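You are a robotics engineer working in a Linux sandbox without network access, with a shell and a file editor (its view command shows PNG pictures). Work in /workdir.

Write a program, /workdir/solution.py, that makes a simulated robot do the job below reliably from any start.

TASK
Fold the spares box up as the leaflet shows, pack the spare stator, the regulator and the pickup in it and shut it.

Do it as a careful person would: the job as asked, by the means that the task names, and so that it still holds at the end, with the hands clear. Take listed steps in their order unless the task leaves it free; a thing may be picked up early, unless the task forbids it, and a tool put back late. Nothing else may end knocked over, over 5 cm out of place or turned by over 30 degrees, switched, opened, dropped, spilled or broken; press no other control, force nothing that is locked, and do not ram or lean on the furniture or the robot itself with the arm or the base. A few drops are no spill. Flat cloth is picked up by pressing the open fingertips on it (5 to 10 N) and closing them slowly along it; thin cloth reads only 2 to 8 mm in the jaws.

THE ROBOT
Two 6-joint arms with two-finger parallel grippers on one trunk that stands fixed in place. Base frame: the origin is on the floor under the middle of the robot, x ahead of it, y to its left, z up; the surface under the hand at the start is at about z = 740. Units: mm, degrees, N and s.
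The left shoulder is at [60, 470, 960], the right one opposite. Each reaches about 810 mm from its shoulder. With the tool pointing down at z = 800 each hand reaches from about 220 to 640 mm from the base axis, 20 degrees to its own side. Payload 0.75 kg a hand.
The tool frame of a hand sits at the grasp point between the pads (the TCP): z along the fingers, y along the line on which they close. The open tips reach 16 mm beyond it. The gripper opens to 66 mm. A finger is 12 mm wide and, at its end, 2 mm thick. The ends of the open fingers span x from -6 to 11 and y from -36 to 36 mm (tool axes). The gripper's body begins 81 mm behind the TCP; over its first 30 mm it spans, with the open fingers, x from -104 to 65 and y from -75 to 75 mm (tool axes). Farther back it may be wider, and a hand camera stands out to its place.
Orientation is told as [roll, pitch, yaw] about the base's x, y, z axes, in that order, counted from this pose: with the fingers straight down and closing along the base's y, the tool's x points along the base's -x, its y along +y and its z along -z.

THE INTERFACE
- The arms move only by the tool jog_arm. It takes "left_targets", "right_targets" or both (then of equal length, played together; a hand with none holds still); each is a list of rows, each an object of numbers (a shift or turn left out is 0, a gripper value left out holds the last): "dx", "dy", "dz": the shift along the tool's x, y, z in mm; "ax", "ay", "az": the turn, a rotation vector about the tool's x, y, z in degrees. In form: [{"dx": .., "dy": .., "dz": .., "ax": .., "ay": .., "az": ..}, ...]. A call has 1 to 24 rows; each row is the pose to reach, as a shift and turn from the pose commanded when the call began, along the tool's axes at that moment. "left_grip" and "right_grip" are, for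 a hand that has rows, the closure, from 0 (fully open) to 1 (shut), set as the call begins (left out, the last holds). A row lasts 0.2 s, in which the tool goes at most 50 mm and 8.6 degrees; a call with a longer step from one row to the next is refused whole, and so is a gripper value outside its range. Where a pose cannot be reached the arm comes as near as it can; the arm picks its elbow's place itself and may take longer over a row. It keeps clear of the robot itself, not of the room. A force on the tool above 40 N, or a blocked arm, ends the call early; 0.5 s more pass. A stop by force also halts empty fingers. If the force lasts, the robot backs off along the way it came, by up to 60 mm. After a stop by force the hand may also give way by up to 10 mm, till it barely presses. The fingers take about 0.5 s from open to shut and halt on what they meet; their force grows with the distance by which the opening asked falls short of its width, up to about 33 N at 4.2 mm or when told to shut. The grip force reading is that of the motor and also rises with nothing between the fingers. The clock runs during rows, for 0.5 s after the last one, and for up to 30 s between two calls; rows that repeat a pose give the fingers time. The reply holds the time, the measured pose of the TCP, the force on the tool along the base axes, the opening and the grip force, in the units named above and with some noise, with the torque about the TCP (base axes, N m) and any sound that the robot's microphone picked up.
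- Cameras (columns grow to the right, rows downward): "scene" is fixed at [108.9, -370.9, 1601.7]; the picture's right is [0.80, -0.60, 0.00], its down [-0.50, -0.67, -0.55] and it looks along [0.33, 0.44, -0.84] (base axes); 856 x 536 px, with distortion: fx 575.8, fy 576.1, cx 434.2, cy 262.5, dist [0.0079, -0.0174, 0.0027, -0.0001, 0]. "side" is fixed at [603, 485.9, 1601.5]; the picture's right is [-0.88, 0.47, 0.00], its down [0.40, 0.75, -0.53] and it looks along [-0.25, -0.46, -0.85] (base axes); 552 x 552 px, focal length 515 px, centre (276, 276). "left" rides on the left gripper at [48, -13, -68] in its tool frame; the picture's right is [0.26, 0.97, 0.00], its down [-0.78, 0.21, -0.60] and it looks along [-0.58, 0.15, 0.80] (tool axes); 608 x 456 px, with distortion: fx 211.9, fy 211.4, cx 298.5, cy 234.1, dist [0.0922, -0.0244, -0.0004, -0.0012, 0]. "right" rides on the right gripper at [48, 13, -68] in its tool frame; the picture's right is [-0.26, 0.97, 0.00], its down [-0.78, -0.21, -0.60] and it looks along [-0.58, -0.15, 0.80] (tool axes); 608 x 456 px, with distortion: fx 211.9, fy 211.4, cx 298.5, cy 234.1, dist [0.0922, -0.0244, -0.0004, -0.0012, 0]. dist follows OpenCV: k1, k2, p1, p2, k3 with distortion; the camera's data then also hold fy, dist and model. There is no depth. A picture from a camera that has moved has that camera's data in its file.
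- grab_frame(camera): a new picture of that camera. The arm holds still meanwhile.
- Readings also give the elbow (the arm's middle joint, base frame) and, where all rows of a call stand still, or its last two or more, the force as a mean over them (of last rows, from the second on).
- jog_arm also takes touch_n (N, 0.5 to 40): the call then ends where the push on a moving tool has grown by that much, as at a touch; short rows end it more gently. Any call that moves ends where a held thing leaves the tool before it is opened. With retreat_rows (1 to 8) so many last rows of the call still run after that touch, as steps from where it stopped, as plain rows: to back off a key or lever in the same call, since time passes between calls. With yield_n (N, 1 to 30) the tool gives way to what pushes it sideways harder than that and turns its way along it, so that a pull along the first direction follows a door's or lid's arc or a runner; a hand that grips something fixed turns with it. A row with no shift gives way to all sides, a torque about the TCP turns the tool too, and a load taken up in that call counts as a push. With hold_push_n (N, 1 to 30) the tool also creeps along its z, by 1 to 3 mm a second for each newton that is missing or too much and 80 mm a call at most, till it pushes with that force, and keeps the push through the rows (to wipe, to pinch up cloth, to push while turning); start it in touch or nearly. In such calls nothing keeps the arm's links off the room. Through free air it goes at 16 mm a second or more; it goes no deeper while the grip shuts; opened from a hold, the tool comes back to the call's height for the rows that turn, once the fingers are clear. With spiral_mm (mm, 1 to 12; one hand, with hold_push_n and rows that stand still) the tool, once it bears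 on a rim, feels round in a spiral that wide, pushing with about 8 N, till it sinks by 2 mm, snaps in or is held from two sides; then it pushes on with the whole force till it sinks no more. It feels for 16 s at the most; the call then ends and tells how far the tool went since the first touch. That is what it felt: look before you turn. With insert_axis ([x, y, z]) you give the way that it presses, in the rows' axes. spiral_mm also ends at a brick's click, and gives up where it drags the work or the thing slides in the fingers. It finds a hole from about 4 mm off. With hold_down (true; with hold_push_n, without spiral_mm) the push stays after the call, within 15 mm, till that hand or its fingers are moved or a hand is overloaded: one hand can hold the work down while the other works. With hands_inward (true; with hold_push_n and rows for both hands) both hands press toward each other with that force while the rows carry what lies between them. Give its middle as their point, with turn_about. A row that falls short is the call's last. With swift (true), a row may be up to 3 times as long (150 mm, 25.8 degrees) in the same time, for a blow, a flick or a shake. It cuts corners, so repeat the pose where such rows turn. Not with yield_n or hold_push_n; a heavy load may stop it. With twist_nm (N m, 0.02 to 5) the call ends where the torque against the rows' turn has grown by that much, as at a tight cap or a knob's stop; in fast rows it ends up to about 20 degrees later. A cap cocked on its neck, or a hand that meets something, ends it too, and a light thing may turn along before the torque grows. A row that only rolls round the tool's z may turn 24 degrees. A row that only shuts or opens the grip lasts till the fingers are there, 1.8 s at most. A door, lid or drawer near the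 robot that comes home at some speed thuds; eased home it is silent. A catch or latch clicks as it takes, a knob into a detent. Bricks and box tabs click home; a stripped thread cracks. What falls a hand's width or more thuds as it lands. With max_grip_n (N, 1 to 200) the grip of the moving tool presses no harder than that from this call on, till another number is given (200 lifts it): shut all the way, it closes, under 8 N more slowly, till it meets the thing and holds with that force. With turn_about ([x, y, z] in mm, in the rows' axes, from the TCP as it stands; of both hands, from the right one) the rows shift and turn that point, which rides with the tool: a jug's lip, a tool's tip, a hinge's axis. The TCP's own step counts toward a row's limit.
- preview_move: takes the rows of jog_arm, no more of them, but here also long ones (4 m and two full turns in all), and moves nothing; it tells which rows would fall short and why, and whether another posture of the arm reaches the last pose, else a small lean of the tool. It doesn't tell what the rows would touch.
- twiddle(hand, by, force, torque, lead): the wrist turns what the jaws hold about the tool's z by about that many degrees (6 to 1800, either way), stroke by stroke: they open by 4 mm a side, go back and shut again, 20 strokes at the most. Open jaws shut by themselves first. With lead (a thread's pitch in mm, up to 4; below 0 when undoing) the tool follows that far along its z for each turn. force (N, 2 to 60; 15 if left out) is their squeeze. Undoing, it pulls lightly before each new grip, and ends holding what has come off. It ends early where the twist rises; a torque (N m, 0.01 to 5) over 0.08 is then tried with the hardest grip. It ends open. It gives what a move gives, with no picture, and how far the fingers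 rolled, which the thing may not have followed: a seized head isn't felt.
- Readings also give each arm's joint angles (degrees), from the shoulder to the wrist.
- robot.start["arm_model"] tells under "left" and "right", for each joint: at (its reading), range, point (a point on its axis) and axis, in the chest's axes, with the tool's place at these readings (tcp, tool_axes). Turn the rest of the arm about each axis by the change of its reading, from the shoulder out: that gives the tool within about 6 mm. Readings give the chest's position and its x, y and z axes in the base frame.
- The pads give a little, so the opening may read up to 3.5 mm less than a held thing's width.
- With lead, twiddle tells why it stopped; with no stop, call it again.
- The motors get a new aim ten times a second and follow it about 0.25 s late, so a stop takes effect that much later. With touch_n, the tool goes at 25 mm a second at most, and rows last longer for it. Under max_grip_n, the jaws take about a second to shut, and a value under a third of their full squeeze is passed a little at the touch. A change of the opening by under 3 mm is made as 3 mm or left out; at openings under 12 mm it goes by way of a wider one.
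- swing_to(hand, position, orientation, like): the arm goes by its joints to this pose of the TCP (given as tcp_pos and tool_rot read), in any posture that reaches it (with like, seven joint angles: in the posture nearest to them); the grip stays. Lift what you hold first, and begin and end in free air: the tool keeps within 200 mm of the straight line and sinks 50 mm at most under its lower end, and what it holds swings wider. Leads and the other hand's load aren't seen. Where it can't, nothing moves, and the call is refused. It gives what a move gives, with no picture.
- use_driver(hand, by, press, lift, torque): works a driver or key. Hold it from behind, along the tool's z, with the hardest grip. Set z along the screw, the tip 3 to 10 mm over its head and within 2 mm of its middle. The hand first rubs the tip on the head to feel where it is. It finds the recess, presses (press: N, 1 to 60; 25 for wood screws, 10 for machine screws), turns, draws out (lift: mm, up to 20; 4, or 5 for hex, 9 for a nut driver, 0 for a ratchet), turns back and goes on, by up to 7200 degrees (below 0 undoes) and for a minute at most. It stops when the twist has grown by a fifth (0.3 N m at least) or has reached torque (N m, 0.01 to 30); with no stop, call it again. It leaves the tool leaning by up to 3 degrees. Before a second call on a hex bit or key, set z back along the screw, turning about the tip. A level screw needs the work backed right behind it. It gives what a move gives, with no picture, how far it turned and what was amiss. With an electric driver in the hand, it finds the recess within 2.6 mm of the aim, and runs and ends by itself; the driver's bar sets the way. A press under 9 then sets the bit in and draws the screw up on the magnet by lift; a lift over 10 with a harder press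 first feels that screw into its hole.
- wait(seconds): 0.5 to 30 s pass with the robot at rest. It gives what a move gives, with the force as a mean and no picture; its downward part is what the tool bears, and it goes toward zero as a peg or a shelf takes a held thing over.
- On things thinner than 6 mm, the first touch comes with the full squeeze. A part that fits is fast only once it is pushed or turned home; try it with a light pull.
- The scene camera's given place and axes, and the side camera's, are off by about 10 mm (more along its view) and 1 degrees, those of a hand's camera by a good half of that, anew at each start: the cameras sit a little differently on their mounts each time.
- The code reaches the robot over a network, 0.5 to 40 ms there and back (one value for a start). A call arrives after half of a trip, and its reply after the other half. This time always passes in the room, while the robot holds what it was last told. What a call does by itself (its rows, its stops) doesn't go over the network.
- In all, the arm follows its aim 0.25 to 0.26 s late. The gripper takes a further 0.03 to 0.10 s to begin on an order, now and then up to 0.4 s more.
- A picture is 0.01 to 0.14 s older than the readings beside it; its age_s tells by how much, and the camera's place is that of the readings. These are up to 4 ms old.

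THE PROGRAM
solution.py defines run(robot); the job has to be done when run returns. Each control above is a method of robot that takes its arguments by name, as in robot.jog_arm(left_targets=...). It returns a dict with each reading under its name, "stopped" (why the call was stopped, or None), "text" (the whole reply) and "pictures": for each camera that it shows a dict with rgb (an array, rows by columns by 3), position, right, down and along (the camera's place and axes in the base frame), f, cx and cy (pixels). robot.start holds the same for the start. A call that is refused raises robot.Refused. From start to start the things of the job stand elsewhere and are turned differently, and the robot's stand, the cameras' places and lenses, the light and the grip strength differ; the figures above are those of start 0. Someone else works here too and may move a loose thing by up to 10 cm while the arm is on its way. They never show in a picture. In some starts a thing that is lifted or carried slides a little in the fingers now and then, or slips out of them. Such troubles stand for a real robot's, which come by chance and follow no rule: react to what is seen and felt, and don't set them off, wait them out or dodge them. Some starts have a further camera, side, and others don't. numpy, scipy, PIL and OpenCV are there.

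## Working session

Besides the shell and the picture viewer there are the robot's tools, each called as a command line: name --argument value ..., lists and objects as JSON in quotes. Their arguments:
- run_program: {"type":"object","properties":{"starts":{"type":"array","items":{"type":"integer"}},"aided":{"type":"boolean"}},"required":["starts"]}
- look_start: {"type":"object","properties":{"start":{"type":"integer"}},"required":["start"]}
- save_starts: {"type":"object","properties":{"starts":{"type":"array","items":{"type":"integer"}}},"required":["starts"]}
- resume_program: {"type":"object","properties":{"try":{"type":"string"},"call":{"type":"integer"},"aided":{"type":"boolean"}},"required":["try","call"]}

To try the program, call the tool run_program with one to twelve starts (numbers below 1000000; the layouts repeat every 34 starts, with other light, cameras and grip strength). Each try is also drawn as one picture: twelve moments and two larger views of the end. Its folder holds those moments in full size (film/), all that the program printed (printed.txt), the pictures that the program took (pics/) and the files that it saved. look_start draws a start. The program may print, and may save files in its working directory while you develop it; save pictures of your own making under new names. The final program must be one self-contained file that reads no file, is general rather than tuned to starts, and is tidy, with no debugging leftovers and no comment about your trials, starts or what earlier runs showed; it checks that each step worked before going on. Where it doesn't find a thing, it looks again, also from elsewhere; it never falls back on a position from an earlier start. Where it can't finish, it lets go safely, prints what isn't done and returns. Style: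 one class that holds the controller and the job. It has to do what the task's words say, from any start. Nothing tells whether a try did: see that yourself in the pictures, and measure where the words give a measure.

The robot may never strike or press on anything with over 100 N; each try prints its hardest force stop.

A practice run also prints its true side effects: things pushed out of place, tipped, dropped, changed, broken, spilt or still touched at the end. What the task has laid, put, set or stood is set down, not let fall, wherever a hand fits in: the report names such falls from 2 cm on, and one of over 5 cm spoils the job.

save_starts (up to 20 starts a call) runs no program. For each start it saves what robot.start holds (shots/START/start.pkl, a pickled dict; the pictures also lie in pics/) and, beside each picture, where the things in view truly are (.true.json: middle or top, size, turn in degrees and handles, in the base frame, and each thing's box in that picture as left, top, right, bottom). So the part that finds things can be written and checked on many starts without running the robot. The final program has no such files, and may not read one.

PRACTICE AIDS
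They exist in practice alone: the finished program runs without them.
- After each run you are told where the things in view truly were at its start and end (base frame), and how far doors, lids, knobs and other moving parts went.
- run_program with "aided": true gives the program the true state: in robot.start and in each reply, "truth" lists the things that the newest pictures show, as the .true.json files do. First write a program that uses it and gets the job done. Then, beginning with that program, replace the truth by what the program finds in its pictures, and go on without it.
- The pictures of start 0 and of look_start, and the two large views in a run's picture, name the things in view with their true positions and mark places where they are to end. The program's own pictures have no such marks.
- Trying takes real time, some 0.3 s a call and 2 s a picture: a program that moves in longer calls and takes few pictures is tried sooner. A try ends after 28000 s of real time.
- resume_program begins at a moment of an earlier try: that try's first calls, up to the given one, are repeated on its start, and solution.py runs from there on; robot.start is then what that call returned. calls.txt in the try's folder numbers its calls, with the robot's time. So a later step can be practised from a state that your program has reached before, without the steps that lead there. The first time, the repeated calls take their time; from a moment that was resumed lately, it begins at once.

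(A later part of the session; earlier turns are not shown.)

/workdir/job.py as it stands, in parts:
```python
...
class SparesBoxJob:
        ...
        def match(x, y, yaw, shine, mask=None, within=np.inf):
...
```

View /workdir/m111_packed.png

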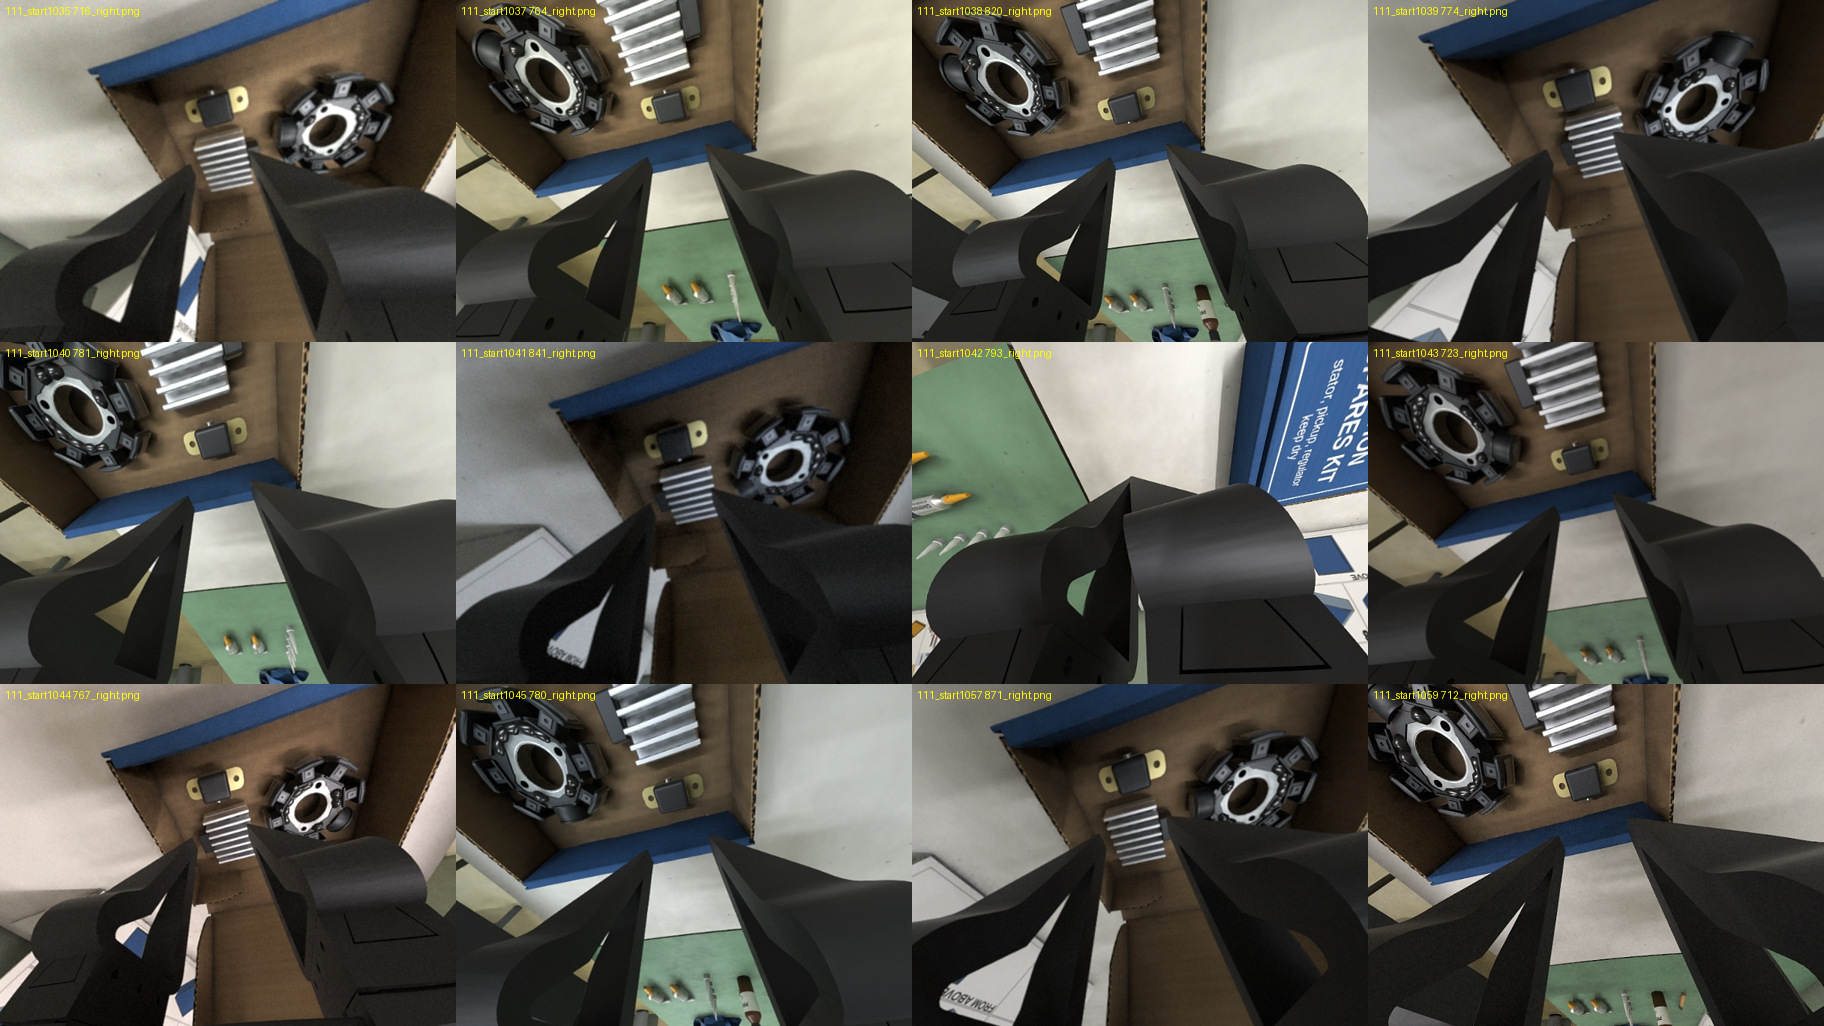

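View /workdir/m111_end.png

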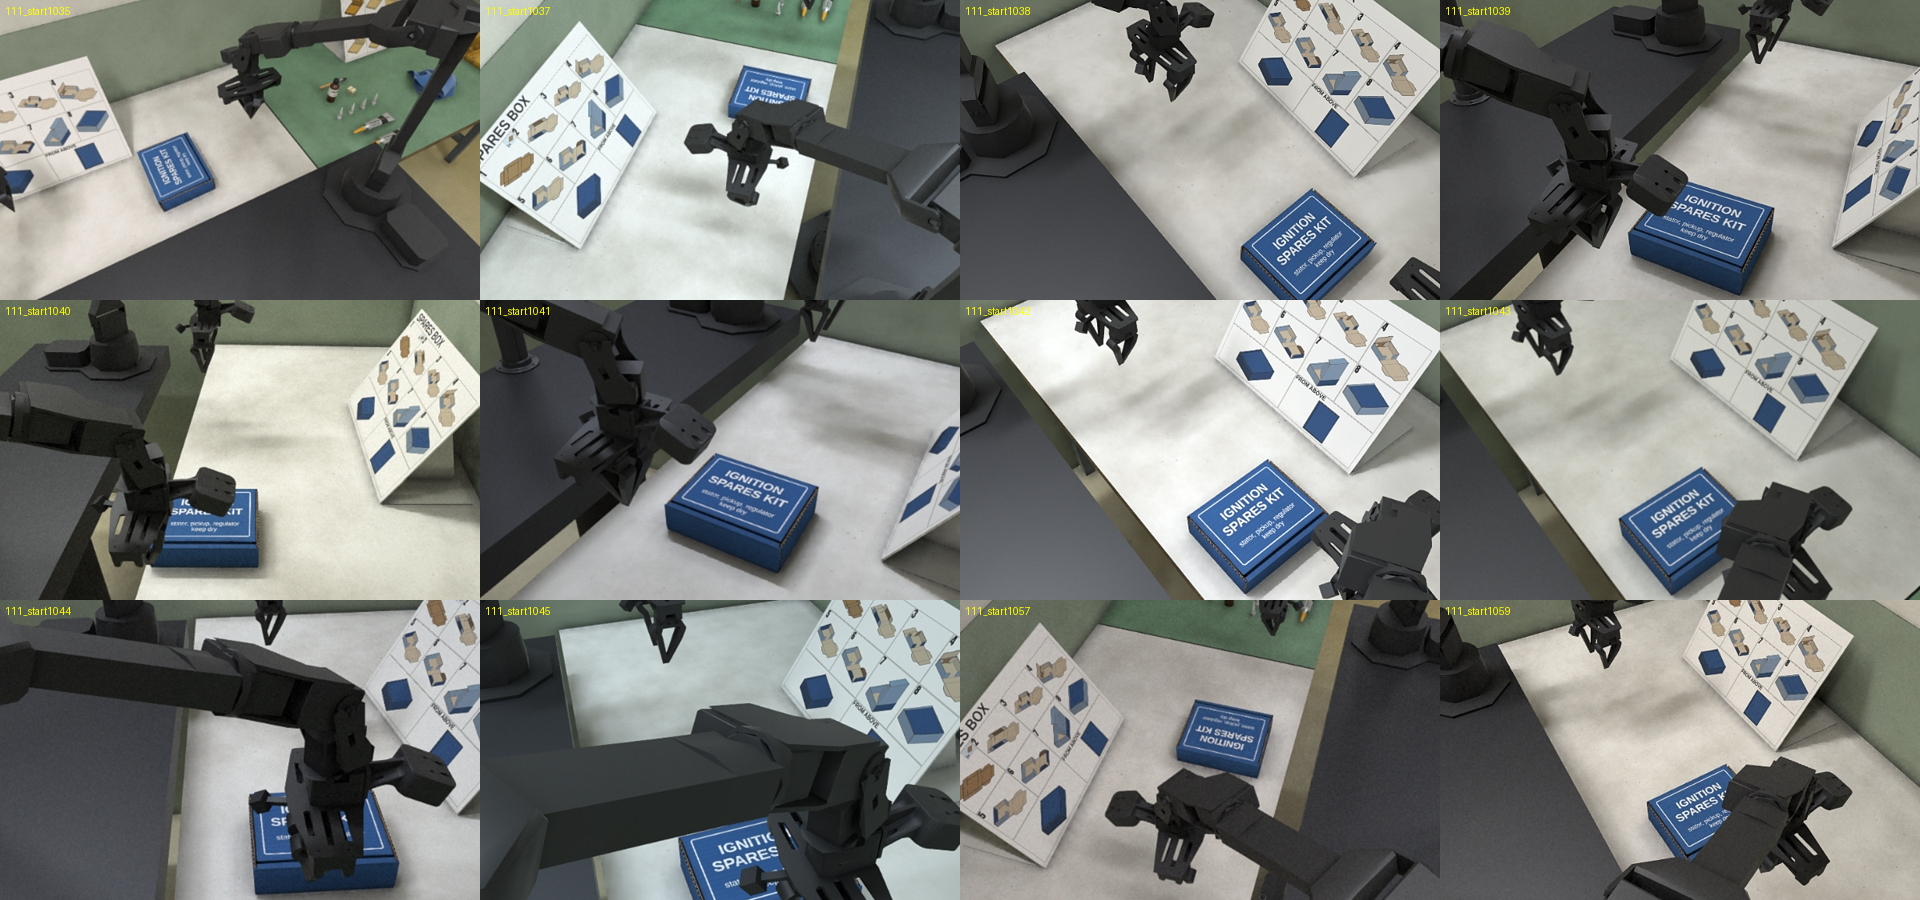

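```bash
cd /workdir && ls runs/111_start1042/pics/*.png | xargs -n1 basename | sort -n | tail -22 | tr '\n' ' '; echo; tail -15 runs/111_start1042/printed.txt; python3 - <<'EOF'
import glob, os, re
from PIL import Image, ImageDraw
def num(p): return int(re.match(r'(\d+)_', os.path.basename(p)).group(1))
ps = sorted(glob.glob('runs/111_start1042/pics/*.png'), key=num)[-16:]
A = Image.new('RGB', (4*456, 4*300))
for i,p in enumerate(ps):
    im = Image.open(p).convert('RGB').resize((456,300)); ImageDraw.Draw(im).text((5,5), os.path.basename(p), fill=(255,255,0))
    A.paste(im, ((i%4)*456,(i//4)*300))
A.save('m1042.png')
EOF
```

```text
676_scene.png 677_side.png 683_right.png 691_right.png 692_scene.png 700_right.png 705_right.png 711_right.png 712_scene.png 724_right.png 729_right.png 739_right.png 740_scene.png 748_right.png 759_left.png 760_right.png 761_scene.png 762_side.png 792_left.png 793_right.png 794_scene.png 795_side.png 
The box is folded, packed and shut.
```

View /workdir/m1042.png

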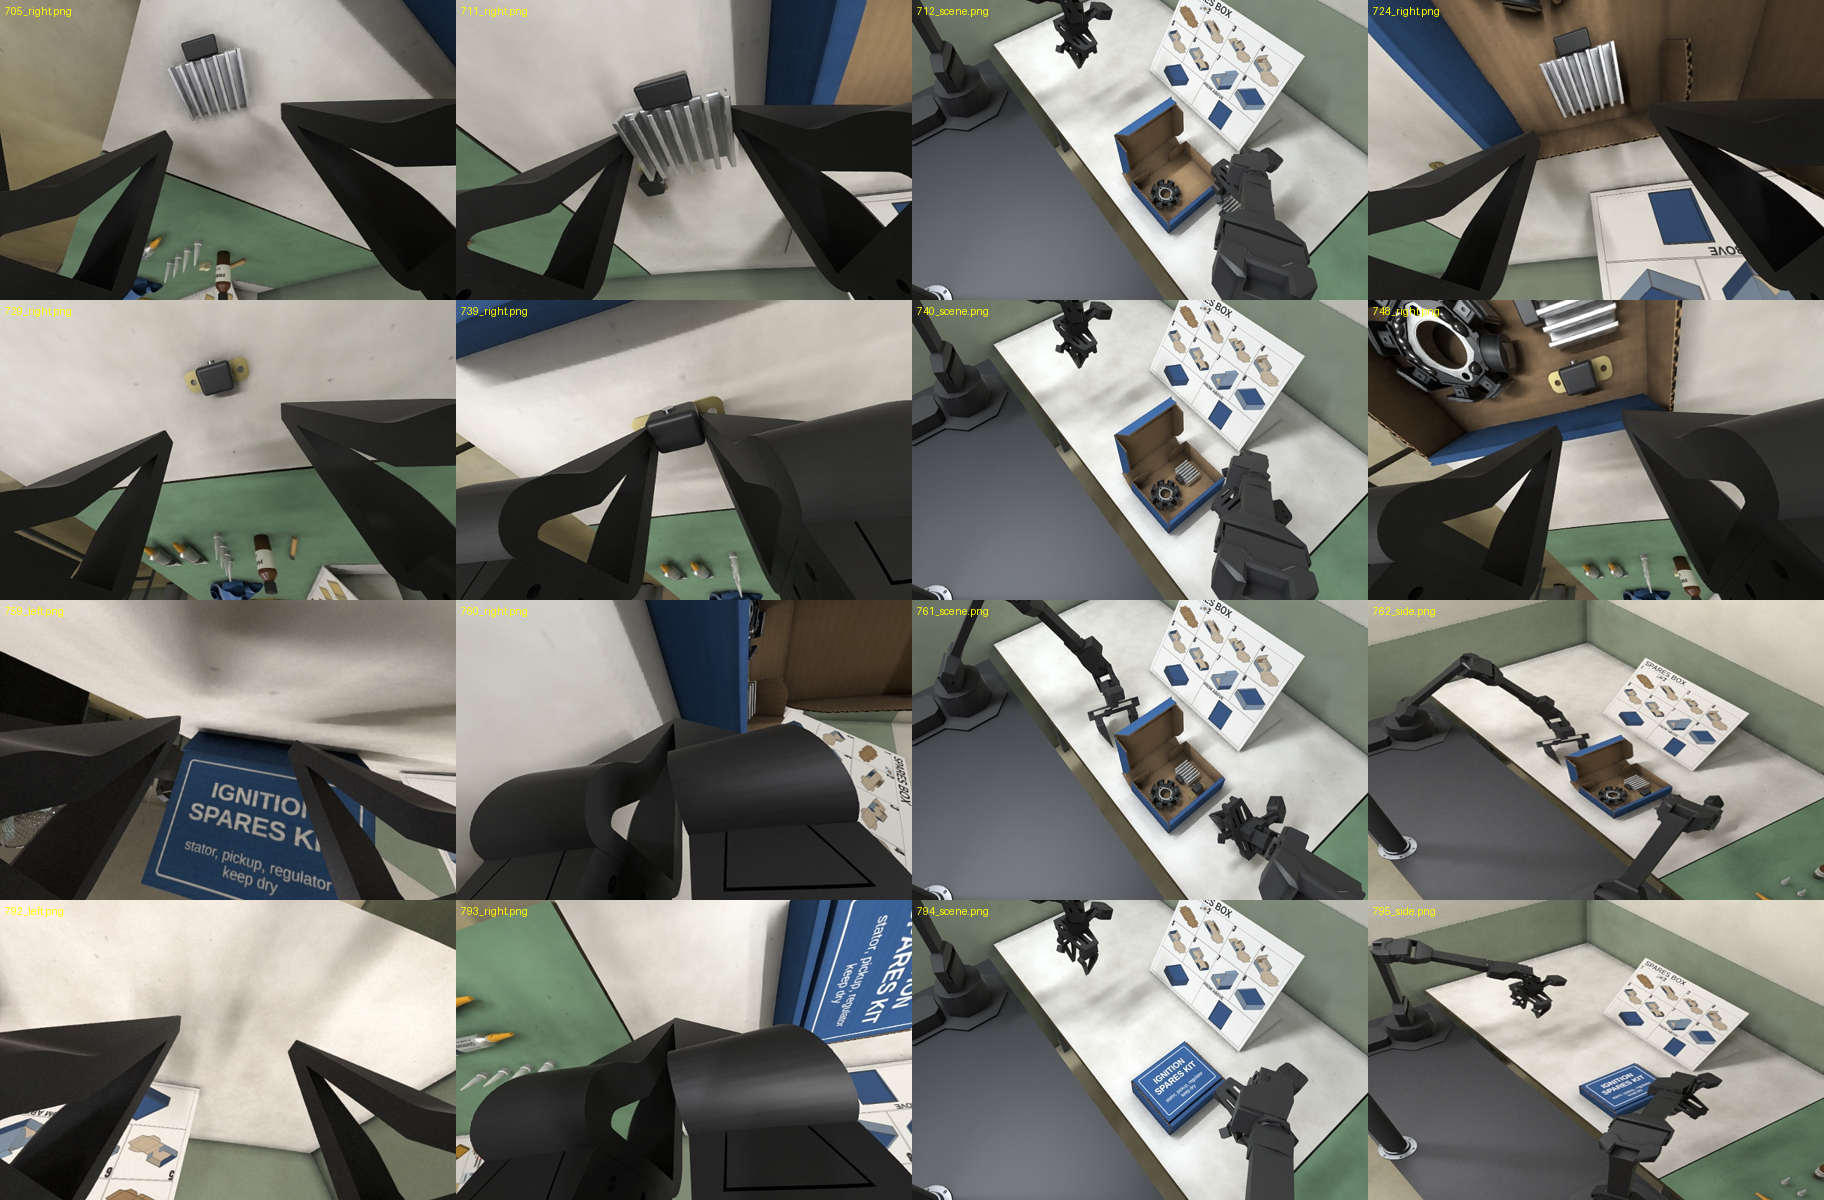

